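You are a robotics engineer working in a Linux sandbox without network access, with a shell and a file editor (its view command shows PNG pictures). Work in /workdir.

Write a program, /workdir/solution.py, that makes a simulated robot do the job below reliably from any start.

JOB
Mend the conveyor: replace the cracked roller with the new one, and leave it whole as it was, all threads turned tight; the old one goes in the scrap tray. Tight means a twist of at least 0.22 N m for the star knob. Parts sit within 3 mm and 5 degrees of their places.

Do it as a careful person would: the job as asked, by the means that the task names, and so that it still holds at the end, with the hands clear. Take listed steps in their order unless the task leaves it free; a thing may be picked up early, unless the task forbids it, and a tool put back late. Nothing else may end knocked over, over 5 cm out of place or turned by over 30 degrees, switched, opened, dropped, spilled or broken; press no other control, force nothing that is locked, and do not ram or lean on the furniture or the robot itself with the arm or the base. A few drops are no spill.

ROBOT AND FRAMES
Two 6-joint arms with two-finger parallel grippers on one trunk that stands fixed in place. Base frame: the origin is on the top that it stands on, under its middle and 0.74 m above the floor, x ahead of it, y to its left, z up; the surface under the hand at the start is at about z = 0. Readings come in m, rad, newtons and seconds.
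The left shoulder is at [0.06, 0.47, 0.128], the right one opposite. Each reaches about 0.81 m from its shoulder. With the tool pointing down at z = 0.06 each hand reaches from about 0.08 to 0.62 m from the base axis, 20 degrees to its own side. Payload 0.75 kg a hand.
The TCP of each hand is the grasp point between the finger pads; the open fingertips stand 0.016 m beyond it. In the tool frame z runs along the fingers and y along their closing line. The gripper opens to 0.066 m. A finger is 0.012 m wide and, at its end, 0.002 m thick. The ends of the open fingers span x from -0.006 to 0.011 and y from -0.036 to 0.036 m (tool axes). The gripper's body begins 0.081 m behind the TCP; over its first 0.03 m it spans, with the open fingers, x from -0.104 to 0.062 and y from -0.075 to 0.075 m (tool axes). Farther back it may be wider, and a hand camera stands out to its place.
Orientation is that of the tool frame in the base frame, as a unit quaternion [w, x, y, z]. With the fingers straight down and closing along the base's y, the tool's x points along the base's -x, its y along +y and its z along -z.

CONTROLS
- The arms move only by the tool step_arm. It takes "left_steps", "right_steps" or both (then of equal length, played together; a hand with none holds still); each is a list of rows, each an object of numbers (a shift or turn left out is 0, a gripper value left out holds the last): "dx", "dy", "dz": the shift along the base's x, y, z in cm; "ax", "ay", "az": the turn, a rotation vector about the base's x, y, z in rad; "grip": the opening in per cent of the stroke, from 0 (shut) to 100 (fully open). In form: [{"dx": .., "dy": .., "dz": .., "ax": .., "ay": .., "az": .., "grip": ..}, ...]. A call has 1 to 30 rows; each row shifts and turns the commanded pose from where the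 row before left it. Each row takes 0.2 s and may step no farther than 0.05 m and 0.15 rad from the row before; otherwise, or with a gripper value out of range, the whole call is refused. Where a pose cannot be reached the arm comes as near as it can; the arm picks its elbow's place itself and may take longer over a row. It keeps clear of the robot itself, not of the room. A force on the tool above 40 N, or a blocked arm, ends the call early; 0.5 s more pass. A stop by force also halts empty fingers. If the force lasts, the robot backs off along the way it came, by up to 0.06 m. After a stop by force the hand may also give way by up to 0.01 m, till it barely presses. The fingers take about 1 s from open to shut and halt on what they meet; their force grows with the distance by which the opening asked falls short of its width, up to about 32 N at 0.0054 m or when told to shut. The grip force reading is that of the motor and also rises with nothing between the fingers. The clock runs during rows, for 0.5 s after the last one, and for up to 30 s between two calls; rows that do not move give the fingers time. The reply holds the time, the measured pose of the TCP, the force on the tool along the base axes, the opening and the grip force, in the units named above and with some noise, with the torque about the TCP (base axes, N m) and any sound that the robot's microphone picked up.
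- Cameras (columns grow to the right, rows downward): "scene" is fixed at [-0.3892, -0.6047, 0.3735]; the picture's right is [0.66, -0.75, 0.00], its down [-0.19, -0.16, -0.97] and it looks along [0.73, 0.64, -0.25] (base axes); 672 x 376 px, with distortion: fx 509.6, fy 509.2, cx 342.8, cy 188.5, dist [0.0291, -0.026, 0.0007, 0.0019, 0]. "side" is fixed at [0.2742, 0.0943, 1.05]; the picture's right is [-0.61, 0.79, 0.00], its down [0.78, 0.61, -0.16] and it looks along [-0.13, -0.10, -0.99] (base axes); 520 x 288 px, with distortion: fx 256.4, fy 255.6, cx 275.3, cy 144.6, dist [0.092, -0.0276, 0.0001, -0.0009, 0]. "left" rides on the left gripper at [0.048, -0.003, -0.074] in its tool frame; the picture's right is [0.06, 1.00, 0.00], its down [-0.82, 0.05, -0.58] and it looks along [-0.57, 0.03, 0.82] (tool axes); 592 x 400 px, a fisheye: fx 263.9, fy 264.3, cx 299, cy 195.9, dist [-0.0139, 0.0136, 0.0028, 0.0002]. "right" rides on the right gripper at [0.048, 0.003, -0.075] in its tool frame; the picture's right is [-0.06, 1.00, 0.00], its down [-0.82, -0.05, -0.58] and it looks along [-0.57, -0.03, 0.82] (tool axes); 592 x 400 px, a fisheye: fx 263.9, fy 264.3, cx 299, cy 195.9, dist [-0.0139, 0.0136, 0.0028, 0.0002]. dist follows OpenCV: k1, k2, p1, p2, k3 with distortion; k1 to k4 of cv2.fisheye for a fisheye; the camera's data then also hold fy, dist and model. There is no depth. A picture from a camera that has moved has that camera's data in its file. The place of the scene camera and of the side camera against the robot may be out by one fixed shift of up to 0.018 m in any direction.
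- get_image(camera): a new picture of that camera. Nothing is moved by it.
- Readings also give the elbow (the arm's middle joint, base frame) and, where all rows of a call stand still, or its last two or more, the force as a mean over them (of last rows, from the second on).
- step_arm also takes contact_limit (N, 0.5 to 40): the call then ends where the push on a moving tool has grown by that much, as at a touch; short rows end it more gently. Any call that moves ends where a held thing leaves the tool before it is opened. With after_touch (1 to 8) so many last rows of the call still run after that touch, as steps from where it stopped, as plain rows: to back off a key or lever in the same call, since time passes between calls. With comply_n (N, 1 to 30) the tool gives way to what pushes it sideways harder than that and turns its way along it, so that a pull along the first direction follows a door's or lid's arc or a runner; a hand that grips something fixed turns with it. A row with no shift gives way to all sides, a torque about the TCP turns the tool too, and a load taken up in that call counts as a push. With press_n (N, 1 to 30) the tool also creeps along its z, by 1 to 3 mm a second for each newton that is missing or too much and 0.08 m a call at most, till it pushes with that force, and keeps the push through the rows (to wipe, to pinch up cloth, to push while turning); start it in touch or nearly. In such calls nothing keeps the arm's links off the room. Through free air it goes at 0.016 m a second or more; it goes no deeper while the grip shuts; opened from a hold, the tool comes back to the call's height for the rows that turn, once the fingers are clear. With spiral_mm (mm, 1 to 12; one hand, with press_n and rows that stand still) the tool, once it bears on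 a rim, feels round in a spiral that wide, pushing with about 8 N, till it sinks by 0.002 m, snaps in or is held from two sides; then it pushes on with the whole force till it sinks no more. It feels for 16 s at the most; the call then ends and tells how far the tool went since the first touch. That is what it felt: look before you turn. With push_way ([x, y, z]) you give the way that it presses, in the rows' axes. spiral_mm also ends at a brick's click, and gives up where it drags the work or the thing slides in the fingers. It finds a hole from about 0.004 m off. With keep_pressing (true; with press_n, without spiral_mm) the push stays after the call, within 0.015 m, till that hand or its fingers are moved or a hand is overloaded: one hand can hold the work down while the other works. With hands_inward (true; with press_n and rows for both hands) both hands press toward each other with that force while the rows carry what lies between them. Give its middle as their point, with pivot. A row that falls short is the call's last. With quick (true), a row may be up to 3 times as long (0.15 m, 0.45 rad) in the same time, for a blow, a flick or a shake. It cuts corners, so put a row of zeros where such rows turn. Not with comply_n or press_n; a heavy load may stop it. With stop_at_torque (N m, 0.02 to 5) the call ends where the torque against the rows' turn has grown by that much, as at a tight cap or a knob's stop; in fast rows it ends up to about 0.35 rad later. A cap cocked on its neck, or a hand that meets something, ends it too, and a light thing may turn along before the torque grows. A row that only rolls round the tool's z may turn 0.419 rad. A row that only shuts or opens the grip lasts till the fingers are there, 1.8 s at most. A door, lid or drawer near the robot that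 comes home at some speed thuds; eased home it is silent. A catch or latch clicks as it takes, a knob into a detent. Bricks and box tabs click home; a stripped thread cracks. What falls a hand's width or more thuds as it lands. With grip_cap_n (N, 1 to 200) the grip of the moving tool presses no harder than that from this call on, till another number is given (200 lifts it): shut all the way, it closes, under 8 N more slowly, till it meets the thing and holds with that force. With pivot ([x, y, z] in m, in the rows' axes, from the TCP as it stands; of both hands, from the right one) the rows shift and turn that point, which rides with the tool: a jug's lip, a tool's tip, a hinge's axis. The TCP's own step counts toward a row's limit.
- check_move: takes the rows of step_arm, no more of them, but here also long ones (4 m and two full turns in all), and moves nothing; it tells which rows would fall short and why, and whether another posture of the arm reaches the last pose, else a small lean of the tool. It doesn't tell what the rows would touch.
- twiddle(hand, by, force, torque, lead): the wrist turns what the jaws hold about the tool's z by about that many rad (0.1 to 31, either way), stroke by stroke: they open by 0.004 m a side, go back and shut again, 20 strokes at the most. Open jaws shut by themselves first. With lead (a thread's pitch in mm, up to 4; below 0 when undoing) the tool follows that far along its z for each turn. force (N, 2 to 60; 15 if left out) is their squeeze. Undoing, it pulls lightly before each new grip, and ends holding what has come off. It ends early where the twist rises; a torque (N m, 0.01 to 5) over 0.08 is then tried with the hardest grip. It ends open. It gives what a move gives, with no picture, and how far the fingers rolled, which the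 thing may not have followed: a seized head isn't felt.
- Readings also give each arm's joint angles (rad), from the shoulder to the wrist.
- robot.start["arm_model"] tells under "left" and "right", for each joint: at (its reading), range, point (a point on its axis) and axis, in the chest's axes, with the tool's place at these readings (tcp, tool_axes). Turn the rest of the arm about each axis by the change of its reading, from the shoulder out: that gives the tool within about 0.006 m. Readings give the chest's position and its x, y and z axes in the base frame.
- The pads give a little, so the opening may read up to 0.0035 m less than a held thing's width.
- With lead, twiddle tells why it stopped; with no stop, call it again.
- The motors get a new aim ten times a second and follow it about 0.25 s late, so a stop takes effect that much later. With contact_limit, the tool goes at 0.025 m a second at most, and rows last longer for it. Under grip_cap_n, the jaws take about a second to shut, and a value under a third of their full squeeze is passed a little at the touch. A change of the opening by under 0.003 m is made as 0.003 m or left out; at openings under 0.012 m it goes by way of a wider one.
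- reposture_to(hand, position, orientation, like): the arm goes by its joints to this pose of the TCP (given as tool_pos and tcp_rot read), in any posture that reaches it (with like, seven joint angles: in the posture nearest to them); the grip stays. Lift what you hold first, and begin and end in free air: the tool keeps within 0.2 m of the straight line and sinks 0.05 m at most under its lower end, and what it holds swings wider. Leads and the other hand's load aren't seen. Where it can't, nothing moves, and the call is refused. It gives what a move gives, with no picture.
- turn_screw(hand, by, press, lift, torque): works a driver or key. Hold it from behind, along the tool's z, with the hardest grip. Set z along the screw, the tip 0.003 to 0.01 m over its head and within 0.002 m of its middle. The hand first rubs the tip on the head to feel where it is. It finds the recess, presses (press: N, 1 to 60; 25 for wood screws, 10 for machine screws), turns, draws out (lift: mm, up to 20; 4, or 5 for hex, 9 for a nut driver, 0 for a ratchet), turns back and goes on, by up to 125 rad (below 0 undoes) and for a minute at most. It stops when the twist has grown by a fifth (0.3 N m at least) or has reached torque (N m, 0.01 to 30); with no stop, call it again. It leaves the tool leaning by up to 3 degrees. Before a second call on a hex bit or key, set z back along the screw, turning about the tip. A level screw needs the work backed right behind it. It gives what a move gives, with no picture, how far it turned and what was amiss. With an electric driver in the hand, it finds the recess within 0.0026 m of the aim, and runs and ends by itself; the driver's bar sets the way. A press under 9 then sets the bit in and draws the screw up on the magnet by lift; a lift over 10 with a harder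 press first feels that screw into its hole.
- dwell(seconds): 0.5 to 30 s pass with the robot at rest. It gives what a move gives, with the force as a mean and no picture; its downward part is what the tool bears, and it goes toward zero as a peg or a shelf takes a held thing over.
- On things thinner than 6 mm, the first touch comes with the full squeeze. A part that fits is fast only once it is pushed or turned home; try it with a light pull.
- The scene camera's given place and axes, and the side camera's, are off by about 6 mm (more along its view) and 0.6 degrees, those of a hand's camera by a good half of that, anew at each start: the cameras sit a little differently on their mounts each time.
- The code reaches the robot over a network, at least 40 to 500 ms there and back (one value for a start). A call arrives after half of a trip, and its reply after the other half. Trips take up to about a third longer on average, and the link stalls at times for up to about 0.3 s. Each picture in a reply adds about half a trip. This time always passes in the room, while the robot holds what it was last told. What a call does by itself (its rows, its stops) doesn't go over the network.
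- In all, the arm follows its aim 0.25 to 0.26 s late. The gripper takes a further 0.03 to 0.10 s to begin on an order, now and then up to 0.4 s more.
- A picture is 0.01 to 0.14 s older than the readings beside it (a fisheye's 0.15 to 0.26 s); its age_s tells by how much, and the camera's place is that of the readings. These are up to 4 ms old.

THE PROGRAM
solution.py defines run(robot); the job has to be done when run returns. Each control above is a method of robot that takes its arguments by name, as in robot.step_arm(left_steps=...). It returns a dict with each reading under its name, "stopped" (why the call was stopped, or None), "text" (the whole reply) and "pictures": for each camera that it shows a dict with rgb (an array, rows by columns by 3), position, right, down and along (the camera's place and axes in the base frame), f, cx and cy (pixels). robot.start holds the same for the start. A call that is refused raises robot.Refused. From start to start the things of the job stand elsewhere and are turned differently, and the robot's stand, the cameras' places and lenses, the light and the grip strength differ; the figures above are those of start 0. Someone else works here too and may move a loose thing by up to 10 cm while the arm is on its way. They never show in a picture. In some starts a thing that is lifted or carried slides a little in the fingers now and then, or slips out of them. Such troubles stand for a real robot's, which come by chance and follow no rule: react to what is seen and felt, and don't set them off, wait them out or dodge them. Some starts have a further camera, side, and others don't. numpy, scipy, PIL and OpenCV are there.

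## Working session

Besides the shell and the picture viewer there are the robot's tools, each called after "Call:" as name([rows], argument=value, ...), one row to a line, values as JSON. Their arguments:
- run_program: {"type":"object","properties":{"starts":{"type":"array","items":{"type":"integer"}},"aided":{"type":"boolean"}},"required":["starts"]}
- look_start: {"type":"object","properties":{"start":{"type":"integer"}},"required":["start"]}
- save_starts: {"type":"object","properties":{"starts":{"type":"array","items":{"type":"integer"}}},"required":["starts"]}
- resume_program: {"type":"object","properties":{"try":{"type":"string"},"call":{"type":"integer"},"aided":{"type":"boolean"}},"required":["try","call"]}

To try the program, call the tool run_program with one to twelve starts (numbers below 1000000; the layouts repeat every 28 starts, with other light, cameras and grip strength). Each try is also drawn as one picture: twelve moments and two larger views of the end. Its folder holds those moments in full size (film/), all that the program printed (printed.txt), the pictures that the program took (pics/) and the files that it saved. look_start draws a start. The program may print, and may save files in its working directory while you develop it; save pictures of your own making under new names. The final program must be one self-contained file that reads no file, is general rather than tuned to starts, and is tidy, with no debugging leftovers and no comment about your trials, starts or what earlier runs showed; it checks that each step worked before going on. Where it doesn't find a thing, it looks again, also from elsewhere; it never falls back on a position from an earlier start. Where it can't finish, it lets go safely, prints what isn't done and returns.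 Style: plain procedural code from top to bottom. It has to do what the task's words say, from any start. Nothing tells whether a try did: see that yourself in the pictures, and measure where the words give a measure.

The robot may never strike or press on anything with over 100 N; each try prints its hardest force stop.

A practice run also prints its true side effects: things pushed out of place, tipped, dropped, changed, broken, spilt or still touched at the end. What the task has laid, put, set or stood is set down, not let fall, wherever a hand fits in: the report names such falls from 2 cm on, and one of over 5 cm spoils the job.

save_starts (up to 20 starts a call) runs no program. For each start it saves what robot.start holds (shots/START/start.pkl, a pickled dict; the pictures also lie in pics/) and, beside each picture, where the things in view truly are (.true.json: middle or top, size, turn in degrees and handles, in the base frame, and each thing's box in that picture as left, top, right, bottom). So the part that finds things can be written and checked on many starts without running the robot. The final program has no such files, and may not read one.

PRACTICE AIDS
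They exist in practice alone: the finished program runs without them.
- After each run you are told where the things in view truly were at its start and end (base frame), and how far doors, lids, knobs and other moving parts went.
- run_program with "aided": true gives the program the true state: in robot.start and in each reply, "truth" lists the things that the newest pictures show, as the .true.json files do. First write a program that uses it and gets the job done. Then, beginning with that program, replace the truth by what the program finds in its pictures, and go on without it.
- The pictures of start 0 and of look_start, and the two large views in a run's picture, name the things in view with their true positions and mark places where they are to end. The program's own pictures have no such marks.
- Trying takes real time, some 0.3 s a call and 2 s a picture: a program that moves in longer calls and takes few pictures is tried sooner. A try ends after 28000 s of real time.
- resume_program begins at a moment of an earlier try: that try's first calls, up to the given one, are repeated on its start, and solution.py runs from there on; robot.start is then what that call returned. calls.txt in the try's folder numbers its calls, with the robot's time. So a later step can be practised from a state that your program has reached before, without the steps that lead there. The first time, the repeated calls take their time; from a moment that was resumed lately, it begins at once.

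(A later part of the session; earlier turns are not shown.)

```bash
cd /workdir && cut -c1-170 runs/017_start0/o.txt | head -230
```

```text
0 0.0 mount left [51.3, -3.7, -83.2] 0.9827586206896551
0 0.0 mount right [43.4, 2.4, -67.4] 0.9827586206896551
0 0.0 travel right room 125.9 [[306.0, -175.5, 266.8], [250.0, -380.0, 240.0]]
2 3.1 travel left room 226.9 [[331.1, 121.5, 244.5], [243.6, 203.7, 315.7]]
8 8.2 conveyor left 0.41 517 0.97 [240.4, -5.0, -13.3] [2.2, -0.7, -0.6]
8 8.2 conveyor left 0.37 488 0.85 [233.2, -6.0, -11.6] [2.5, -0.8, -1.3]
8 8.2 travel left room 125.6 [[167.4, 203.9, 283.4], [250.0, 380.0, 240.0]]
11 13.6 travel right room 124.6 [[247.3, -380.8, 243.3], [231.4, -202.4, 328.5]]
17 19.0 conveyor right 0.56 568 0.93 [222.1, -36.5, -4.6] [-1.2, 1.9, 0.3]
17 19.0 conveyor right 0.43 477 0.94 [227.0, -37.8, -5.4] [-1.4, 2.6, -0.7]
17 19.0 error left [-0.6, -6.4, 5.0] [-2.2, 0.7, -0.0] [235.7, -24.0, -0.0] -0.6
17 19.0 error right [0.6, 6.4, 0.2] [1.2, -1.9, -1.0] [235.7, -24.0, -0.0] -0.6
17 19.0 hues [0.17 0.35 0.16 0.16]
17 19.0 hues [0.17 0.35 0.16 0.16]
17 19.0 hues [0.17 0.35 0.16 0.16]
17 19.0 hues [0.17 0.35 0.16 0.16]
17 19.0 spot new roller 0.91 0.43 [183.9, -323.3, 14.7] 28.3
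17 19.0 spot new roller 0.83 0.95 [207.4, -345.0, 15.2] 29.4
17 19.0 spot scrap tray 0.82 0.73 [368.1, 284.0, -2.7] 118.9
17 19.0 place near guide [100.0, -116.0] -90.6 room 32.0
17 19.0 place far guide [12.0, -196.0] 89.4 room 32.0
17 19.0 place near knob [-44.0, -152.0] -0.6 room 40.0
17 19.0 place far knob [296.0, -376.0] -0.6 room 40.0
17 19.0 ===== take_off near knob right
18 29.0 travel right room 38.2 [[169.4, -197.5, 298.3], [163.7, -23.2, 146.0]]
21 33.5 locate right 382 0.89 [-0.8, 5.2, -3.0] [2.0, -1.4, -0.4] at [-73.4, -1.0, 142.0]
25 39.7   settle [0.2, 0.3, -0.4] [0.4, 0.2, -0.0] 2
27 42.8   settle [0.3, 0.3, -0.3] [0.1, 0.2, 0.0] 1
29 47.2 turned -5.59 rise 0.9 [-1.1, 0.7, 45.9] gap 30.8 twist -0.08 [-2.5 -6.2  7.9]
32 53.3   settle [-0.2, 0.1, -0.0] [-0.0, 0.1, 0.0] 2
34 57.8 turned -5.58 rise 1.8 [0.5, 0.5, 46.0] gap 30.8 twist -0.07 [0.8 3.9 0.4]
37 63.9   settle [-0.7, 0.0, -0.6] [0.0, 0.0, 0.2] 2
39 68.3 turned -5.59 rise 2.7 [-1.6, 0.6, 48.8] gap 30.2 twist -0.01 [ 1.   6.2 -4.2]
41 73.8   settle [0.5, -0.2, -0.4] [-0.0, 0.1, -0.1] 1
43 78.2 turned -5.59 rise 3.6 [0.9, 0.5, 48.6] gap 30.2 twist -0.07 [-1.  -4.5  1.2]
46 84.5   settle [-0.6, -0.0, 1.0] [0.1, -0.0, -0.1] 2
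48 89.0 turned -5.59 rise 4.4 [-0.9, 1.2, 47.5] gap 30.6 twist -0.07 [-1.7  0.   5.6]
50 94.3   settle [-1.0, -0.2, 0.3] [0.1, 0.4, -0.0] 1
52 98.7 turned -5.59 rise 5.3 [0.2, -0.1, 51.4] gap 30.6 twist -0.02 [-0.4  0.5 -7.9]
56 106.0   settle [-0.5, 1.5, -0.6] [-0.1, 0.2, 0.2] 2
58 110.3 turned -5.6 rise 6.2 [-1.1, -1.6, 54.0] gap 31.0 twist 0.01 [ 0.   0.2 -0.9]
59 111.2 pull 5.4 [-0.7 -0.8 -3.3]
60 112.4 choose 4 of 5 room 29.0 stretch 355.3 lean [0.0, 0.0]
60 112.4 travel right room 25.4 [[161.1, -23.4, 150.0], [-44.0, -152.0, 150.0]]
64 118.5 held near knob 51 0.94 [4.3, 0.3, -0.3] [-0.3, 1.0, -53.3]
66 123.0   settle [0.4, 0.5, -2.5] [-0.0, -0.8, 0.2] 1
67 124.6   lower 11.5 [0.6, 1.8, 11.1] [0.  0.4 1.8]
68 125.6   lower 7.5 [0.9, 0.9, 7.7] [-0.7  0.1  2. ]
69 126.5   lower 3.5 [1.0, 0.5, 3.7] [0.3 0.7 2.2]
70 127.5   lower -0.5 [1.2, 0.5, 1.7] [ 0.7 -0.8 12.8]
70 127.5 laid near knob 1.7
73 131.2 ===== take_off far knob right
74 132.2 travel right room 21.7 [[-43.4, -148.6, 93.8], [307.7, -24.8, 146.0]]
77 136.3 locate right 353 0.84 [1.1, 3.2, -2.2] [1.6, -1.9, -0.5] at [73.0, 0.3, 144.3]
81 142.4   settle [1.1, 0.6, 1.4] [0.7, 0.2, 0.1] 2
82 144.6   settle [0.3, -0.8, 1.1] [-0.2, 0.4, -0.1] 0
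84 149.1 turned -5.6 rise 0.9 [-0.5, -0.0, 42.9] gap 30.4 twist -0.02 [-0.7  0.5  4.8]
85 153.3 STOP stopped in row 13 (right hand): the arm was blocked (hand on something outside); the commanded pose is now the measured one
88 156.8   settle [-0.0, -0.1, -1.6] [-0.2, -0.1, 0.3] 2
90 160.5 turned -3.77 rise 1.5 [-1.0, 1.1, 47.9] gap 30.8 twist -0.05 [0.  0.6 8.6]
91 164.8 STOP stopped in row 14 (right hand): the arm was blocked (hand on something outside); the commanded pose is now the measured one
94 167.9   settle [-0.5, 0.8, -0.6] [0.2, 0.2, 0.1] 2
96 171.6 turned -3.78 rise 2.1 [-0.7, 2.4, 47.7] gap 31.0 twist -0.04 [-0.4  1.3  9.2]
97 175.9 STOP stopped in row 14 (right hand): the arm was blocked (hand on something outside); the commanded pose is now the measured one
100 179.1   settle [1.0, -0.0, 0.4] [0.1, -0.0, -0.1] 2
102 182.6 turned -3.78 rise 2.7 [1.1, 3.1, 48.0] gap 31.0 twist -0.06 [ 5.4 11.2  2.9]
106 190.3   settle [0.5, 1.5, 2.4] [1.8, 0.0, 15.1] 2
108 194.8 turned -5.61 rise 3.6 [-2.2, -1.0, 45.1] gap 30.2 twist -0.02 [-1.3  0.  -3.8]
112 202.5   settle [1.3, 1.4, 1.6] [0.7, -0.0, 12.5] 2
114 207.0 turned -5.61 rise 4.5 [-2.6, 0.7, 49.7] gap 30.2 twist -0.02 [ 1.6  3.2 -6.6]
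118 214.5   settle [0.7, 0.5, 1.0] [0.3, -0.0, 10.2] 2
120 218.8 turned -5.6 rise 5.4 [-0.8, -0.5, 48.7] gap 30.2 twist -0.04 [-4.9 -6.4  0.3]
124 226.5   settle [-0.2, 0.8, 0.3] [0.2, 0.1, 8.0] 2
126 230.9 turned -5.61 rise 6.3 [-2.6, -0.6, 54.4] gap 30.6 twist 0.0 [-2.1 -2.2 -0.5]
127 231.8 pull 7.9 [-0.5 -0.7 -3.1]
128 233.2 choose 4 of 5 room 29.0 stretch 285.9 lean [0.0, 0.0]
128 233.2 travel right room 29.3 [[305.3, -25.5, 150.0], [296.0, -376.0, 150.0]]
133 246.1 held far knob 44 0.96 [4.3, 1.4, -0.9] [-2.4, 1.9, -61.2]
136 261.1   settle [-0.0, -0.2, -3.3] [-0.5, 0.3, 3.9] 1
137 262.5   lower 12.3 [0.2, 0.4, 12.5] [ 0.5 -0.7  1.7]
138 263.7   lower 8.3 [0.8, 0.6, 9.2] [-0.1  0.4  0.8]
139 264.7   lower 4.3 [0.8, 0.5, 5.2] [0.1 0.3 1.7]
140 265.7   lower 0.3 [1.2, 0.8, 1.6] [0.2 0.8 1.9]
141 266.6   lower -3.7 [1.9, 1.2, -0.6] [-0.1 -1.5  9.6]
141 266.6 laid far knob -0.6
144 270.4 ===== take_off near guide right
145 271.3 choose 1 of 2 room 7.7 stretch 490.4 lean [0.0, 0.0]
145 271.3 travel right room 26.0 [[295.3, -375.3, 91.4], [178.7, -23.4, 124.0]]
148 276.7 locate right 313 0.79 [0.1, 4.9, -2.8] [2.2, -1.3, -0.4] at [-57.3, 2.4, 118.6]
151 280.0   settle [-0.1, -1.4, 2.0] [-0.5, -0.1, 0.3] 2
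155 285.4   settle [-0.9, -0.2, -1.1] [-0.3, -0.3, 0.4] 2
156 286.4 grasped near guide 3.2 32.0
157 288.0 choose 0 of 1 room 13.9 stretch 373.8 lean [-0.3, 0.3]
157 288.0 travel right room 28.9 [[177.0, -24.1, 120.0], [100.9, -115.8, 120.0]]
161 292.8 held near guide 86 1.0 [0.3, -1.0, 0.9] [0.8, 0.4, 0.6]
162 294.4   settle [1.0, 0.0, 1.0] [-0.1, -0.2, 0.0] 1
163 295.4   lower 8.0 [0.4, -0.2, 6.1] [-0.7 -0.5 -0.7]
164 296.4   lower 4.0 [-0.7, -0.3, 3.5] [0.3 0.2 0.1]
165 297.3   lower 0.0 [-0.6, -0.6, 0.5] [0.4 0.1 7.1]
166 298.3   lower -4.0 [-0.5, 0.5, 0.2] [-0.4 -3.9 19.1]
166 298.3 laid near guide 0.2
169 302.0 ===== take_off far guide right
170 302.7 choose 0 of 2 room 7.7 stretch 529.8 lean [0.0, 0.0]
170 302.7 travel right room 19.5 [[100.1, -116.6, 78.6], [292.7, -24.7, 124.0]]
172 304.9 locate right 376 0.84 [0.9, 3.2, -3.3] [1.9, -1.7, -0.4] at [55.9, -4.0, 120.7]
175 308.5   settle [0.2, -1.0, -0.3] [-0.4, 0.1, -0.1] 2
179 313.8   settle [-0.0, 0.6, -1.6] [-0.1, -0.3, 0.2] 2
180 314.8 grasped far guide 3.2 32.2
181 316.5 choose 0 of 1 room 14.5 stretch 298.6 lean [-0.3, 0.1]
181 316.5 travel right room 24.3 [[291.3, -23.7, 120.0], [12.0, -196.6, 120.0]]
185 323.2 held far guide 84 0.97 [-1.3, -0.3, -1.0] [0.5, -0.4, 0.4]
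186 324.8   settle [0.3, 0.1, 0.4] [-0.0, 0.0, -0.3] 1
187 325.8   lower 8.6 [0.8, 0.9, 7.7] [-0.6  1.5  1. ]
188 326.8   lower 4.6 [0.6, 1.4, 4.0] [1.2 0.4 0.7]
189 327.7   lower 0.6 [0.6, 0.8, -0.8] [-0.1 -0.3  0.9]
190 328.7   lower -3.4 [-0.2, 1.5, -2.2] [ 1.  -2.2 10.5]
191 329.7   lower -7.4 [-0.4, 2.7, -2.9] [ 2.1 -5.8 27.8]
191 329.7 laid far guide -2.9
194 334.2 ===== scrap cracked roller left
194 334.2 travel right room 34.2 [[15.1, -195.6, 76.5], [250.0, -380.0, 240.0]]
196 338.7 choose 0 of 294 room 11.2 stretch 566.1 lean [0.0, 0.0]
196 338.7 travel left room 26.3 [[252.6, 371.7, 246.1], [235.3, -54.0, 98.0]]
199 343.3 locate left 263 0.83 [1.5, -6.8, 2.2] [-2.2, 1.2, 0.8] at [0.6, -28.6, 88.5]
202 346.4   settle [-0.2, 1.7, -2.5] [0.3, 0.3, 0.1] 2
205 351.0   settle [-0.4, -0.2, -0.3] [-0.1, 0.1, 0.1] 2
206 352.0 grasped cracked roller 30.8 32.0
207 353.8 choose 5 of 14 room -16.5 stretch 355.8 lean [6.2, 3.3]
207 353.8 travel left room 26.9 [[235.4, -53.2, 105.0], [367.6, 283.3, 134.6]]
211 360.1 tray 0.49 [-1.6, -0.9, 2.2] [0.2, 0.1, 0.2]
211 360.1 spot scrap tray 0.25 0.49 [363.7, 288.4, -0.3] 119.2
211 360.1 spot scrap tray 0.23 0 [332.0, 316.0, 0.0] 80.0
211 360.1 spot scrap tray 0.21 0 [372.0, 324.0, 0.0] 40.0
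211 360.1 choose 5 of 14 room -16.5 stretch 355.8 lean [6.2, 3.3]
211 360.1 travel left room 79.2 [[367.7, 282.5, 135.8], [367.6, 283.3, 134.6]]
212 360.1 tray 0.49 [-2.2, -1.3, 2.6] [0.2, 0.1, 0.1]
212 360.1 spot scrap tray 0.26 0.49 [364.6, 284.8, 0.3] 119.1
212 360.1 spot scrap tray 0.24 0 [332.0, 312.0, 0.0] 80.0
212 360.1 spot scrap tray 0.22 0 [372.0, 320.0, 0.0] 40.0
212 360.1 choose 5 of 14 room -16.5 stretch 355.8 lean [6.2, 3.3]
212 360.1 travel left room 79.2 [[367.7, 282.5, 135.8], [367.6, 283.3, 134.6]]
213 360.1 tray 0.49 [-2.2, -1.2, 2.7] [0.2, 0.1, 0.1]
213 360.1 spot scrap tray 0.26 0.49 [364.7, 284.9, 0.5] 119.1
213 360.1 spot scrap tray 0.24 0 [332.0, 312.0, 0.0] 80.0
213 360.1 spot scrap tray 0.22 0 [372.0, 320.0, 0.0] 40.0
213 360.1 TROUBLE the scrap tray is not seen where it was
214 364.0 place cracked roller [236.0, 188.0] -0.6 room 40.0
214 364.0 choose 0 of 14 room 7.3 stretch 343.3 lean [0.1, 0.1]
214 364.0 travel left room 45.1 [[369.0, 279.5, 167.7], [236.4, 188.2, 68.3]]
216 368.9 held cracked roller 74 0.95 [0.1, 0.2, -0.0] [0.0, 0.1, 0.3]
217 370.4   settle [0.2, -0.8, -0.9] [0.4, 0.3, -0.1] 1
218 371.6   lower 9.9 [1.9, -1.6, 10.9] [-2.   2.3 -0.8]
219 373.0   lower 5.9 [0.9, 0.3, 5.4] [ 1.1 -1.1  0.2]
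220 374.0   lower 1.9 [-0.3, 0.3, 2.2] [0.9 1.4 4.7]
221 374.9   lower -2.1 [0.3, -0.4, 1.3] [-4.1  6.2 11.9]
221 374.9 laid cracked roller 1.3
224 378.6 ===== scrap cracked roller left
225 379.6 choose 0 of 294 room 7.0 stretch 343.8 lean [0.0, 0.0]
225 379.6 travel left room 35.0 [[237.8, 183.9, 73.3], [236.4, 187.3, 108.0]]
228 382.0 look cracked roller 0.93 [0.7, -3.0, 1.6] [-0.0, -0.2, 0.6] 17.6
229 383.3 choose 0 of 294 room 8.6 stretch 347.1 lean [0.0, 0.0]
229 383.3 travel left room 26.2 [[236.5, 186.9, 108.4], [237.1, 184.3, 69.6]]
231 384.7 near cracked roller 0.96 [-0.3, 0.3, -0.9] [0.0, 0.2, -0.2]
234 388.5   settle [0.0, -0.9, 0.7] [-0.2, 0.2, -0.1] 2
235 390.4   settle [-0.1, -0.4, 0.6] [-0.1, 0.1, -0.4] 0
236 391.3 grasped cracked roller 30.4 30.7
237 393.1 choose 5 of 14 room -16.8 stretch 355.2 lean [6.3, 3.3]
237 393.1 travel left room 37.5 [[236.0, 184.8, 60.0], [367.8, 283.7, 133.7]]
241 398.2 tray 0.48 [-2.0, -1.1, 3.0] [0.3, 0.1, 0.3]
241 398.2 spot scrap tray 0.25 0.49 [364.8, 285.0, -0.0] 119.0
241 398.2 spot scrap tray 0.24 0 [332.0, 312.0, 0.0] 70.0
241 398.2 spot scrap tray 0.22 0 [372.0, 324.0, 0.0] 40.0
241 398.2 choose 5 of 14 room -16.8 stretch 355.2 lean [6.3, 3.3]
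241 398.2 travel left room 74.2 [[367.5, 283.3, 129.6], [367.8, 283.7, 133.7]]
242 398.2 tray 0.48 [-1.9, -1.1, 3.1] [0.3, 0.1, 0.3]
242 398.2 spot scrap tray 0.25 0.51 [361.4, 291.3, 0.3] 119.0
242 398.2 choose 5 of 14 room -16.8 stretch 346.7 lean [6.3, 3.3]
242 398.2 travel left room 71.3 [[367.5, 283.3, 129.6], [361.1, 291.0, 136.7]]
244 400.4 tray 0.48 [0.1, 0.1, 0.5] [0.1, 0.0, 0.3]
244 400.4 spot scrap tray 0.27 0.47 [360.6, 292.9, 0.4] 119.2
244 400.4 spot scrap tray 0.25 0 [328.0, 320.0, 0.0] 80.0
244 400.4 spot scrap tray 0.22 0 [368.0, 328.0, 0.0] 40.0
244 400.4 TROUBLE the scrap tray is not seen where it was
245 402.9 choose 0 of 14 room 6.3 stretch 342.9 lean [0.1, 0.1]
245 402.9 travel left room 45.1 [[362.0, 289.4, 163.7], [236.1, 188.4, 67.4]]
248 407.1 held cracked roller 74 0.96 [-0.8, 0.4, -0.8] [-0.0, 0.6, 0.1]
249 408.6   settle [-0.4, -1.0, 0.7] [-0.1, 0.7, 0.5] 1
250 409.9   lower 8.3 [1.5, -1.6, 9.2] [-1.8  3.1 -0.5]
251 411.3   lower 4.3 [-0.6, 1.8, 3.0] [ 0.5 -0.4  0.9]
252 412.4   lower 0.3 [1.8, -1.3, 1.5] [-3.4  2.7  3.7]
253 413.8   lower -3.7 [2.7, -3.2, 1.0] [ 1.8 -0.7 17.2]
253 413.8 laid cracked roller 1.0
256 417.5 ===== scrap cracked roller left
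257 418.6 choose 0 of 294 room 7.0 stretch 347.3 lean [0.0, 0.0]
257 418.6 travel left room 33.5 [[237.4, 184.1, 69.8], [238.7, 184.6, 108.0]]
259 420.1 look cracked roller 0.97 [-0.1, 0.1, 1.8] [-0.0, -0.1, 0.4] 17.8
260 421.2 choose 0 of 294 room 8.8 stretch 347.6 lean [0.0, 0.0]
260 421.2 travel left room 26.1 [[240.4, 183.0, 110.0], [238.6, 184.7, 69.8]]
262 422.6 near cracked roller 0.95 [-0.0, -0.0, -0.7] [0.0, 0.1, -0.2]
264 424.9   settle [0.8, -0.7, 0.1] [-0.3, -0.0, -0.0] 2
265 427.1   settle [0.3, -0.2, -0.1] [0.1, 0.1, -0.2] 0
266 428.1 grasped cracked roller 30.4 32.1
267 429.9 choose 3 of 14 room -16.2 stretch 372.0 lean [-6.1, -3.5]
267 429.9 travel left room 35.0 [[238.5, 185.2, 60.0], [362.2, 292.1, 137.4]]
270 434.2 tray 0.77 [-2.0, -1.0, -1.5] [0.4, 0.2, -0.4]
270 434.2 choose 3 of 14 room -16.2 stretch 370.8 lean [-6.2, -3.5]
270 434.2 travel left room 17.2 [[364.0, 291.6, 137.2], [360.2, 291.1, 75.0]]
272 436.0 held cracked roller 71 0.92 [-0.2, 0.3, -1.0] [-0.0, 1.1, 0.1]
273 437.6   settle [2.0, 0.6, 0.3] [0.2, -0.5, 0.3] 1
274 438.7   lower 8.7 [-0.3, 0.8, 8.2] [ 1.1 -0.6  1. ]
275 439.7   lower 4.7 [-0.0, 0.6, 4.2] [ 0.7 -1.   2. ]
276 440.6   lower 0.7 [0.2, 0.4, 1.7] [-0.3 -0.5  7.3]
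277 441.6   lower -3.3 [0.8, -0.0, 1.4] [-2.   1.7 17.9]
277 441.6 laid cracked roller 1.4
280 445.3 ===== put_in new roller right
280 445.3 travel left room 18.8 [[366.9, 296.9, 73.9], [250.0, 380.0, 240.0]]
283 450.2 choose 0 of 42 room 6.2 stretch 221.7 lean [0.0, 0.0]
283 450.2 travel right room 66.2 [[253.3, -381.7, 244.6], [207.4, -345.0, 107.2]]
285 452.1 look new roller 0.88 [-2.4, 5.7, -4.3] [0.0, -0.1, 0.1] 10.9
286 453.6 choose 0 of 42 room 1.9 stretch 221.6 lean [0.0, 0.0]
286 453.6 travel right room 26.3 [[206.0, -345.0, 109.8], [205.0, -339.2, 62.9]]
288 454.9 near new roller 0.93 [0.7, -1.3, 1.1] [0.2, -0.3, -0.1]
289 456.2   settle [0.2, -0.1, 0.5] [-0.3, -0.1, 0.1] 1
290 458.1   settle [0.2, -0.3, 0.1] [-0.3, -0.3, -0.1] 0
291 459.0 grasped new roller 30.4 30.3
292 460.8 choose 0 of 14 room 10.9 stretch 473.3 lean [-0.1, 0.4]
292 460.8 travel right room 20.7 [[205.3, -340.8, 105.0], [235.3, -53.7, 105.0]]
296 466.7 locate right 142 0.81 [1.0, 2.9, -2.2] [1.6, -1.7, -0.5] at [1.3, -27.9, 97.6]
296 466.7 held new roller 71 0.92 [-1.0, 0.4, -1.9] [-0.0, 0.2, 0.3]
298 469.7   settle [-1.3, 0.3, -0.9] [0.2, 0.1, -0.0] 2
299 469.7 locate right 134 0.95 [1.2, 3.3, -2.2] [1.5, -1.8, -0.4] at [0.4, -29.9, 76.0]
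```

View /workdir/runs/017_start0/film.png

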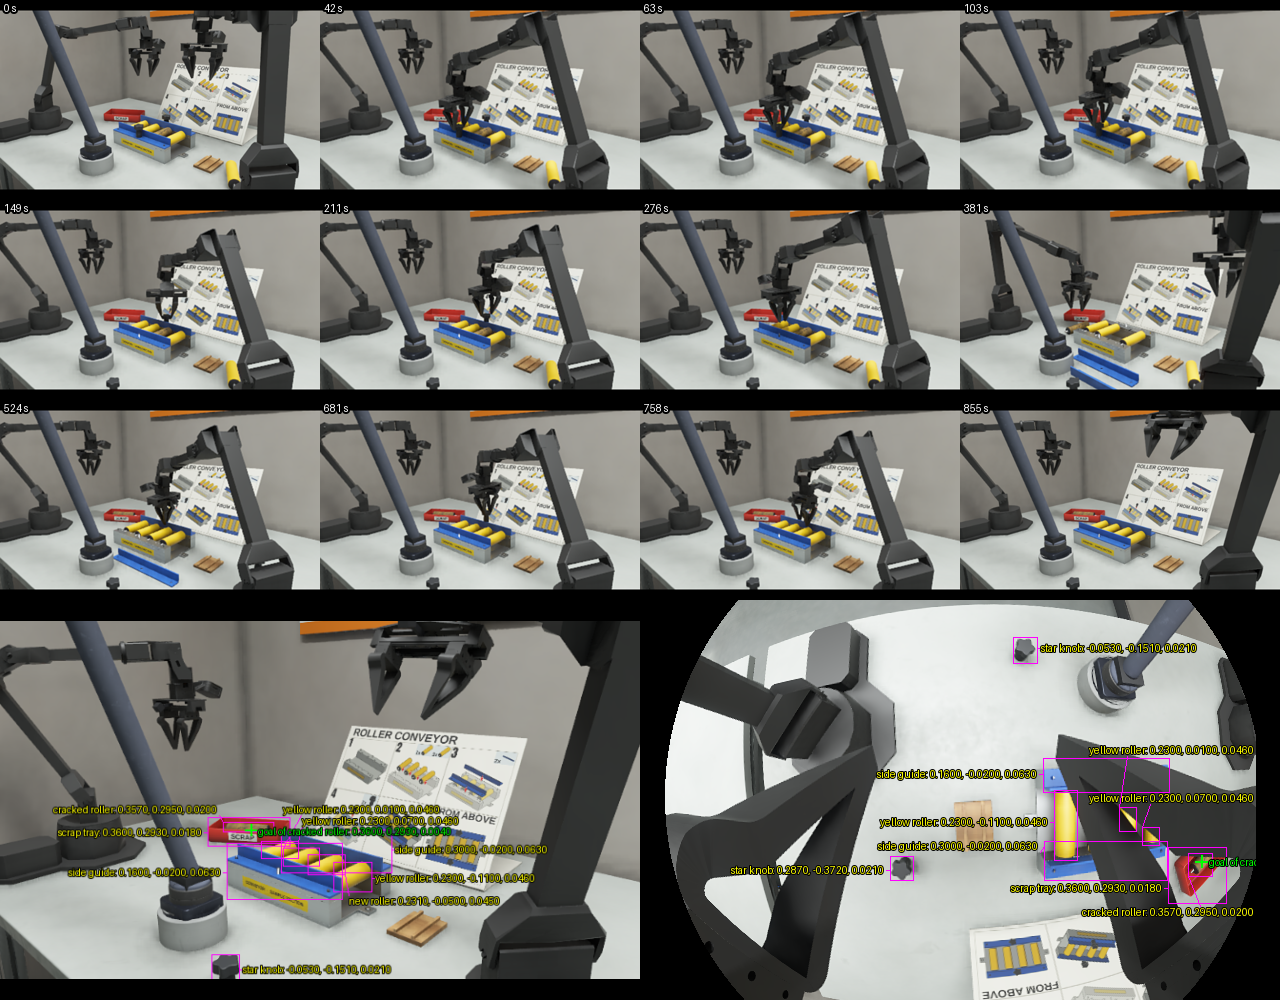

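```bash
cd /workdir && cut -c1-150 runs/017_start0/o.txt | tail -n +231 | grep -v 'travel\|choose' | head -210
```

```text
299 469.7 held new roller 70 0.91 [-0.0, 0.1, -0.1] [-0.0, 0.1, -0.1]
304 475.3   settle [0.2, -0.1, 0.5] [0.1, -0.0, 0.0] 4
305 476.9   lower 19.5 [0.8, 0.6, 18.5] [0.4 1.2 0.6]
306 477.9   lower 15.5 [0.1, 0.6, 14.6] [0.7 0.4 0.9]
307 478.9   lower 11.5 [0.5, 0.6, 10.5] [0.3 0.7 1.1]
308 479.8   lower 7.5 [-0.2, 0.6, 6.8] [0.6 0.6 0.4]
309 480.8   lower 3.5 [0.2, -0.0, 2.8] [0.  0.8 1.2]
310 481.8   lower -0.5 [0.2, 0.0, -0.1] [ 0.2 -0.6  2.8]
311 482.7   lower -4.5 [0.2, 0.3, -0.4] [-2.5 -2.2 13.5]
311 482.7 home new roller -0.4 [0.2, 0.4, -0.4]
316 487.6 locate right 172 0.85 [1.2, 3.2, -2.4] [1.8, -1.8, -0.3] at [0.5, -31.5, 97.7]
316 487.6 check new roller 0.96 [0.6, -0.5, -0.5] [-0.0, -0.3, -0.2]
316 487.6 ===== put_in far guide right
320 493.0 look far guide 1.0 [2.7, -5.2, 2.1] [-0.8, -0.8, -0.2] 2.1
323 495.8 near far guide 1.0 [-1.2, -0.5, 0.2] [-0.5, -0.3, 0.1]
325 498.1   settle [0.2, -0.1, 0.5] [0.4, -0.2, -0.1] 2
326 500.0   settle [0.6, 0.0, 0.6] [0.2, -0.3, 0.1] 0
327 501.1 grasped far guide 3.4 31.7
332 509.3 locate right 151 0.96 [0.8, 2.8, -2.6] [1.4, -2.1, -0.5] at [52.6, 2.2, 112.9]
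332 509.3 held far guide 85 1.0 [-1.0, 0.9, 0.7] [-0.8, -0.2, 0.2]
334 511.7   settle [0.4, -0.5, 1.1] [0.0, -0.3, 0.0] 2
335 511.7 locate right 118 0.94 [0.9, 3.9, -2.3] [1.0, -2.2, -0.4] at [56.6, 0.7, 99.3]
335 511.7 held far guide 83 0.97 [-0.7, 0.1, -0.0] [-0.1, 0.2, 0.0]
337 513.9   settle [0.4, 0.1, 0.2] [-0.1, -0.0, -0.0] 2
338 515.7   lower 16.8 [-0.5, 0.4, 14.7] [ 0.3 -0.2  4.5]
339 517.1   lower 12.8 [-0.1, -0.1, 14.1] [ 3.1  5.2 -1.4]
340 518.8   lower 8.8 [-0.3, -0.8, 5.5] [0.5 1.6 1.3]
341 519.8   lower 4.8 [-1.2, -0.6, 1.8] [ 0.1 -2.9 -0.4]
342 521.2   lower 0.8 [-0.2, -0.5, 1.2] [3.2 6.2 0.1]
343 522.9   lower -3.2 [-0.3, -0.4, 0.8] [-0.6 -3.4 14.6]
343 522.9 home far guide 0.8 [-0.4, -0.3, 0.8]
348 528.4 locate right 250 0.92 [0.2, 4.0, -1.8] [1.3, -2.2, -0.7] at [53.6, -2.3, 126.1]
348 528.4 check far guide 0.96 [0.0, 0.7, 0.6] [-0.5, -0.4, -0.3]
348 528.4 ===== put_in near guide right
352 532.6 look near guide 1.0 [1.9, -2.6, -2.8] [-0.3, -0.5, -0.4] -2.8
355 535.4 near near guide 1.0 [-1.0, 1.0, 0.8] [-0.1, -0.2, 0.0]
358 538.7   settle [0.7, 0.4, 1.1] [0.2, 0.1, -0.4] 2
361 542.5   settle [0.8, 0.5, 0.1] [0.1, 0.1, -0.0] 2
362 543.4 grasped near guide 3.2 32.2
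366 548.4 locate right 237 0.89 [-3.2, 6.0, -4.4] [1.6, -2.4, -0.6] at [-62.0, -0.5, 113.9]
366 548.4 held near guide 88 0.97 [-1.7, 1.0, -1.3] [-0.5, 0.3, 0.1]
368 550.7   settle [0.3, 0.2, 1.4] [0.3, -0.1, -0.2] 2
369 550.7 locate right 182 0.83 [-2.5, 5.4, -3.3] [2.1, -2.2, -0.7] at [-56.5, -3.1, 98.3]
369 550.7 held near guide 94 1.0 [-0.9, -0.1, -0.2] [0.2, 0.3, 0.0]
369 550.7   settle [-0.5, -0.3, 0.1] [0.0, -0.2, -0.1] 0
370 552.5   lower 16.9 [-0.6, 1.7, 15.5] [-1.  -0.9 -0.3]
371 553.6   lower 12.9 [-0.7, 1.9, 15.3] [ 1.   3.2 -0.9]
372 555.2   lower 8.9 [0.7, 2.0, 12.4] [-0.3 -3.9  8.8]
372 555.2 home near guide 12.4 [0.7, 2.3, 12.5]
374 557.7   settle [1.3, -0.4, 1.5] [0.1, -0.1, -0.1] 1
375 557.7 locate right 194 0.9 [-0.9, 6.7, -3.8] [2.1, -1.9, -0.7] at [-56.6, -1.8, 96.4]
375 557.7 held near guide 88 0.96 [-0.6, -0.0, -0.4] [-0.0, 0.2, 0.0]
380 562.9   settle [0.1, -0.1, 0.2] [-0.0, 0.0, -0.1] 4
381 564.2   lower 16.8 [1.0, 1.0, 17.1] [ 0.9  0.2 -0.2]
382 565.2   lower 12.8 [1.0, 1.4, 13.9] [ 0.3  1.2 -0.1]
383 566.1   lower 8.8 [1.2, 2.2, 12.7] [-1.1  0.5  6.9]
383 566.1 home near guide 12.7 [1.2, 2.5, 12.7]
384 567.7   settle [0.6, -1.3, -0.3] [-0.5, -0.0, 0.1] 0
385 567.7 locate right 188 0.86 [-1.8, 5.2, -3.2] [1.9, -1.8, -0.6] at [-57.0, -4.2, 99.0]
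385 567.7 held near guide 90 1.0 [-0.4, -0.1, -0.3] [-0.0, 0.2, -0.1]
390 573.0   settle [0.3, 0.7, -0.0] [0.2, -0.0, -0.0] 4
391 574.6   lower 17.0 [0.1, 1.1, 17.8] [-0.1  1.3  0.6]
392 575.5   lower 13.0 [0.9, 0.8, 13.8] [0.3 1.  0.1]
393 576.5   lower 9.0 [1.5, 1.1, 13.1] [ 0.5 -0.4 11.2]
393 576.5 home near guide 13.1 [3.0, 1.3, 13.2]
395 579.0   settle [0.0, -0.4, -1.0] [-0.4, 0.2, 0.3] 1
396 579.0 locate right 191 0.85 [-1.5, 5.5, -2.6] [2.1, -1.7, -0.6] at [-58.3, -3.9, 99.4]
396 579.0 held near guide 94 1.0 [-0.4, -0.1, -0.1] [0.1, 0.1, 0.0]
401 584.2   settle [0.2, -0.3, -1.7] [-0.1, 0.1, 0.1] 4
402 585.8   lower 18.7 [0.2, 0.2, 19.6] [0.4 1.2 0.4]
403 586.7   lower 14.7 [-0.4, 0.3, 15.3] [ 0.4  0.5 -0.3]
404 587.7   lower 10.7 [-0.3, 0.8, 14.2] [-0.6  1.4  6.4]
404 587.7 home near guide 14.2 [-1.9, 0.9, 14.3]
406 590.2   settle [0.6, 0.3, 1.9] [0.3, -0.1, -0.4] 1
407 590.2 locate right 176 0.82 [-1.8, 5.2, -2.7] [2.0, -1.7, -0.6] at [-58.0, -3.6, 95.6]
407 590.2 held near guide 93 1.0 [-0.2, -0.0, -0.1] [0.0, 0.1, -0.1]
411 594.4   settle [-0.3, 0.1, -0.4] [-0.1, 0.0, -0.1] 4
412 596.1   lower 17.4 [-0.2, -0.6, 15.6] [-1.  -2.5 -0.8]
413 597.1   lower 13.4 [-0.4, -0.9, 14.4] [-1.9 -2.4  4.3]
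414 598.0   lower 9.4 [0.4, 0.8, 14.2] [-0.4 -2.6  5.7]
414 598.0 home near guide 14.2 [0.4, 2.9, 14.3]
416 600.6   settle [-1.1, -0.5, -0.1] [-0.2, -0.1, 0.0] 1
417 600.6 locate right 173 0.88 [-1.5, 5.5, -2.5] [2.0, -1.6, -0.6] at [-55.7, -6.5, 97.8]
417 600.6 held near guide 94 1.0 [-0.2, -0.0, -0.1] [0.1, 0.1, 0.0]
419 602.8   settle [-0.3, 0.0, -0.4] [-0.1, 0.1, -0.0] 2
420 604.3   lower 17.4 [-0.5, 0.2, 17.8] [ 0.2  1.2 -0.2]
421 605.3   lower 13.4 [-0.5, -0.3, 14.5] [ 0.  -0.7  3.3]
422 606.3   lower 9.4 [-0.2, 0.8, 14.2] [-0.2 -1.2 10. ]
422 606.3 home near guide 14.2 [-0.2, -0.9, 14.3]
423 607.8 TROUBLE the near guide does not go into its seat
427 612.4 held near guide 96 1.0 [-0.2, 0.0, 0.2] [0.2, -0.0, 0.1]
428 613.9   settle [1.0, -0.7, -0.2] [0.0, 0.0, 0.1] 1
429 614.9   lower 9.2 [-0.5, 1.2, 9.5] [-0.2  1.5  1. ]
430 615.9   lower 5.2 [0.4, 1.3, 5.5] [0.3 1.  0.6]
431 616.8   lower 1.2 [0.2, 0.7, 1.2] [0.2 0.5 2.3]
432 617.8   lower -2.8 [0.2, 1.1, -0.7] [ 0.  -2.4 16.4]
432 617.8 laid near guide -0.7
435 621.5 ===== put_in near guide right
439 625.0 look near guide 1.0 [1.0, -4.6, -2.3] [-0.2, -0.2, -0.1] -2.3
442 627.8 near near guide 1.0 [-0.7, 0.5, 0.3] [-0.1, -0.1, 0.1]
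443 629.1   settle [0.4, 0.1, -1.0] [0.1, -0.0, -0.1] 1
445 632.0   settle [-0.1, -0.3, -0.6] [0.0, -0.1, -0.1] 1
446 633.1 grasped near guide 3.2 32.4
450 638.0 locate right 233 0.93 [-1.6, 4.7, -3.3] [1.8, -1.8, -0.5] at [-58.5, -1.0, 117.3]
450 638.0 held near guide 90 0.98 [-0.9, 0.1, -0.6] [-0.2, 0.5, 0.0]
451 639.4   settle [-0.5, 0.7, 1.0] [0.4, 0.0, 0.2] 1
452 639.4 locate right 196 0.89 [-1.5, 5.4, -3.0] [2.0, -1.5, -0.5] at [-56.3, -0.9, 99.4]
452 639.4 held near guide 94 1.0 [-0.6, -0.1, -0.1] [0.1, 0.2, 0.0]
457 644.7   settle [1.0, 0.8, 2.4] [0.2, -0.2, -0.2] 4
458 645.9   lower 14.6 [-0.3, 0.8, 15.1] [0.  0.9 1.2]
459 646.9   lower 10.6 [-0.8, 2.2, 12.3] [0.1 2.4 4.2]
460 647.9   lower 6.6 [-1.2, 2.6, 8.8] [-1.1  4.   1.6]
461 648.8   lower 2.6 [-1.0, 2.6, 6.5] [-0.3  5.6  3.3]
462 649.8   lower -1.4 [-1.2, 3.1, 2.3] [0.4 4.1 1.5]
463 650.7   lower -5.4 [-1.3, 3.2, -1.0] [-0.5  3.5  8.7]
463 650.7 home near guide -1.0 [-1.3, 3.7, -1.0]
468 655.8 locate right 319 0.95 [-2.1, 5.7, -3.1] [1.8, -1.9, -0.5] at [-58.1, 0.6, 126.6]
468 655.8 check near guide 0.99 [-0.8, 0.4, -0.9] [-0.2, -0.4, -0.1]
468 655.8 ===== put_on_knob far knob right
472 660.9 look far knob 1.0 [-5.5, 2.4, 0.6] [0.1, -0.0, 0.4] 0.6
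475 663.4 near far knob 0.88 [0.2, -1.6, -1.1] [0.1, -0.0, -0.7]
476 664.8   settle [0.9, 0.2, -0.8] [0.1, -0.3, -0.3] 1
478 667.6   settle [0.5, 0.4, 1.0] [0.0, -0.1, -0.5] 1
479 668.8 grasped far knob 30.2 29.3
484 677.2 locate right 285 0.87 [1.3, 3.8, -2.0] [1.5, -1.9, -0.5] at [74.1, -2.0, 129.8]
484 677.2 held far knob 39 0.91 [-0.0, 1.9, 1.4] [0.5, -1.6, -72.7]
487 681.1   settle [-0.2, -1.0, -0.1] [-0.3, 0.1, 0.2] 2
488 681.1 locate right 290 0.89 [1.1, 3.8, -2.2] [1.4, -1.9, -0.4] at [73.0, 1.7, 116.4]
488 681.1 held far knob 37 0.9 [-0.0, -0.0, -0.4] [0.1, -0.5, 0.4]
493 686.6   settle [0.3, -0.7, -0.2] [-0.2, -0.1, 0.1] 4
494 688.1   lower 6.2 [0.6, -0.5, 5.4] [1.7 1.7 0.8]
495 689.1   lower 2.2 [-0.7, -0.3, 0.5] [1.2 1.8 4. ]
496 690.1   lower -1.8 [-0.7, -0.3, 0.5] [-1.9 -4.   7.2]
496 690.1 home far knob 0.5 [-0.6, -0.2, 0.5]
497 692.9 turned 3.32 rise 6.0 [-1.8, 3.7, 51.0] gap 30.4 twist 0.12 [-3.3 -3.4 -0.6]
501 700.0   settle [0.9, -0.4, -5.6] [1.4, 0.2, 0.0] 2
501 700.0 TROUBLE the fingers do not get round the far knob
503 703.6 ===== put_on_knob far knob right
507 710.8 locate right 351 0.86 [0.8, 3.6, -1.9] [1.5, -1.8, -0.6] at [72.8, -0.5, 145.3]
511 716.8   settle [-0.5, -1.3, -3.0] [0.4, 0.8, 0.1] 2
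513 720.6   settle [0.3, -0.1, -0.4] [0.2, 0.3, 0.0] 1
515 725.1 turned -5.6 rise 6.9 [0.9, -1.5, 63.6] gap 30.4 twist 0.03 [-3.8 -5.4 -1.7]
516 726.1 pull 10.8 [-0.3 -1.2 -1.8]
520 733.8 locate right 278 0.85 [1.8, 3.4, -1.7] [1.5, -1.9, -0.7] at [73.4, 0.4, 128.5]
520 733.8 held far knob 44 0.94 [3.9, 0.5, -0.3] [0.7, 2.7, -0.9]
523 737.8   settle [2.7, -1.9, -6.1] [-1.4, -0.6, -0.0] 2
524 737.8 locate right 279 0.86 [2.0, 3.3, -1.2] [1.5, -2.0, -0.7] at [70.6, 3.7, 122.4]
524 737.8 held far knob 38 0.81 [0.3, -0.1, -0.3] [0.3, 0.2, -0.1]
529 743.4   settle [0.4, -2.3, -5.3] [-1.0, 0.3, 0.1] 4
530 744.6   lower 11.3 [0.5, -1.0, -0.2] [-4.5 -4.2  3.6]
531 746.0   lower 7.3 [0.4, -1.3, -0.4] [ 6.1 11.4  1.5]
532 747.1   lower 3.3 [0.1, -1.4, 0.9] [ 0.4 -0.8 -2.8]
533 748.5   lower -0.7 [0.3, -1.7, -0.4] [2.4 5.1 8.4]
534 750.3   lower -4.7 [0.6, -0.8, -0.4] [ -6.6 -12.4  21.4]
534 750.3 home far knob -0.4 [0.5, -0.7, -0.5]
535 753.0 turned 3.36 rise 6.0 [-1.0, 0.6, 49.2] gap 30.2 twist 0.04 [ -7.9 -11.6  20.6]
536 755.2 STOP stopped in row 8 (right hand): the arm was blocked (hand on something outside); the commanded pose is now the measured one
537 756.8 STOP stopped in row 5 (right hand): the arm was blocked (hand on something outside); the commanded pose is now the measured one
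537 756.8   settle [10.4, -3.7, 22.5] [1.9, -0.6, -1.5] 0
537 756.8 TROUBLE the fingers do not get round the far knob
539 760.1 ===== put_on_knob far knob right
543 766.0 locate right 379 0.89 [3.6, 3.3, 0.7] [1.4, -1.9, -0.6] at [77.7, -0.2, 144.1]
547 772.4   settle [-0.1, 0.0, -0.0] [0.4, 0.9, -13.0] 2
551 778.7   settle [0.8, 1.2, 0.5] [0.6, 0.1, -9.6] 2
553 783.0 turned -5.58 rise 6.9 [-0.1, -1.7, 56.4] gap 30.8 twist -0.03 [2.5 5.6 3.7]
554 784.2 pull 9.8 [-1.2 -2.3 -2.4]
559 792.7 locate right 76 0.67 [9.2, 0.8, 4.4] [1.4, -1.6, -0.5] at [76.0, -0.7, 134.7]
559 792.7 held far knob 29 0.67 [1.7, -0.4, -3.4] [1.2, -3.6, 14.0]
562 796.7   settle [-7.0, -1.0, -8.5] [-1.5, 0.9, 0.8] 2
563 796.7 locate FAILED 10 0.29
563 796.7 locate FAILED 17 0.53
563 796.7 TROUBLE the conveyor is not seen where it should be
568 805.8 held far knob 43 0.91 [0.6, 5.5, -3.7] [-8.9, -1.1, -2.1]
570 809.4   settle [0.8, -0.5, 0.6] [-0.4, 0.3, 0.2] 1
571 811.0   lower 8.4 [-0.1, -0.3, 4.9] [-3.1 -1.7  8.5]
572 812.0   lower 4.4 [0.0, -0.4, 4.7] [2.1 0.6 8.2]
573 813.3   lower 0.4 [0.8, -0.0, 1.2] [-7.5 -3.9 29.2]
574 814.3   lower -3.6 [2.2, 0.6, -1.1] [-6.  -2.  28.2]
574 814.3 laid far knob -1.1
577 818.8 ===== put_on_knob far knob right
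581 822.2 look far knob 0 [0.0, 0.0, 0.0] [0.0, 0.0, 0.0] 0.0
581 822.2 spot far knob 0.31 0 [300.0, -372.0, 0.0] 0.0
589 831.8 spot far knob 0.43 0 [304.0, -360.0, 0.0] 0.0
589 831.8 spot far knob 0.37 0 [292.0, -364.0, 0.0] 0.0
589 831.8 spot far knob 0.31 0.38 [68.1, -681.7, -25.9] 20.1
589 831.8 spot far knob 0.29 0.19 [59.1, -686.7, -25.5] 20.8
589 831.8 spot far knob 0.25 0 [252.0, -632.0, 0.0] 0.0
596 839.9 spot far knob 0.4 0.02 [283.4, -387.0, -19.6] 51.9
596 839.9 spot far knob 0.4 0.07 [288.5, -384.9, -19.2] -2.3
596 839.9 spot far knob 0.35 0.03 [83.6, -616.7, -27.0] 26.2
596 839.9 spot far knob 0.24 0.16 [44.1, -708.4, -28.6] 20.6
596 839.9 spot far knob 0.19 0 [356.0, -616.0, 0.0] 0.0
605 850.4 spot far knob 0.41 0 [300.0, -368.0, 0.0] 0.0
605 850.4 spot far knob 0.4 0.06 [295.8, -383.0, -15.7] 32.5
605 850.4 spot far knob 0.38 0.15 [297.6, -389.3, -14.9] 55.3
605 850.4 spot far knob 0.29 0 [108.0, -612.0, 0.0] 0.0
605 850.4 spot far knob 0.24 0 [164.0, -640.0, 0.0] 0.0
605 850.4 TROUBLE the far knob is not found
```

```bash
cd /workdir && cat > sh.py <<'E'
import pickle,sys,numpy as np
d=pickle.load(open(f'runs/{sys.argv[1]}/rec.pkl','rb'));h=sys.argv[2]
for k in range(int(sys.argv[3]),int(sys.argv[4])+1):
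    n,kw,r,f=d['calls'][k-1]
    if isinstance(r,str): print(k,n,r);continue
    rows=kw.get(h+'_steps',[])
    S=[round(sum(x.get(a,0) for x in rows),2) for a in('dx','dy','dz','ax','ay','az')]
    print(k,n[:4],len(rows),S,round(r['time'],1),r[h+'_tool_pos'],np.round(np.array(r[h+'_joint angles'])[[0,1,3,4,5,6]],2).tolist(),r[h+'_contact_force'],r[h+'_ft_torque'],r[h+'_finger_gap'],'STOP' if r['stopped'] else '',[v.split('/')[-1] for v in f.values()] or '')
E
python3 sh.py 017_start0 right 77 110; python3 -c "
import pickle;d=pickle.load(open('/workdir/runs/017_start0/rec.pkl','rb'));print(d['start']['arm_model']['right']['range']);print(d['calls'][84][2]['text'])"
```

```text
[[-3.05433, 3.05433], [-1.81514, 1.22173], [0.0, 0.0], [0.03491, 3.10669], [-3.05433, 3.05433], [-1.8326, 2.19911], [-3.05433, 3.05433]]
time: 153.3
left_tool_pos: [0.2534, 0.3783, 0.241]
left_tcp_rot: [0.001, 0.001, 1.0, -0.001]
left_contact_force: [-0.2, 0.2, -0.1]
left_ft_torque: [0.03, 0.0, 0.02]
left_finger_gap: 0.0661
left_grasp_force: 0.0
left_joint angles: [0.442, -0.48, 0.0, 1.988, 0.002, 1.634, 0.44]
left_elbow: [-0.0179, 0.507, 0.422]
right_tool_pos: [0.2942, -0.0257, 0.0893]
right_tcp_rot: [-0.028, -0.172, 0.985, -0.014]
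right_contact_force: [-0.6, -1.3, -1.5]
right_ft_torque: [0.06, -0.14, 0.15]
right_finger_gap: 0.0454
right_grasp_force: 0.1
right_joint angles: [1.075, 0.599, 0.0, 1.152, 0.028, 1.449, 0.724]
right_elbow: [0.164, -0.278, 0.342]
right joints allow a turn about the tool's z of: [2.269, -3.665]
chest position: [-0.0001, 0.0001, 0.1281]
chest axes: [[1.0, 0.0, 0.0], [0.0, 1.0, 0.0], [0.0, 0.0, 1.0]]
stops so far: 1
stopped in row 13 (right hand): the arm was blocked (hand on something outside); the commanded pose is now the measured oneTraceback (most recent call last):
  File "/workdir/sh.py", line 8, in <module>
    print(k,n[:4],len(rows),S,round(r['time'],1),r[h+'_tool_pos'],np.round(np.array(r[h+'_joint angles'])[[0,1,3,4,5,6]],2).tolist(),r[h+'_contact_force'],r[h+'_ft_torque'],r[h+'_finger_gap'],'STOP' if r['stopped'] else '',[v.split('/')[-1] for v in f.values()] or '')
                                    ~^^^^^^^^
KeyError: 'time'
```

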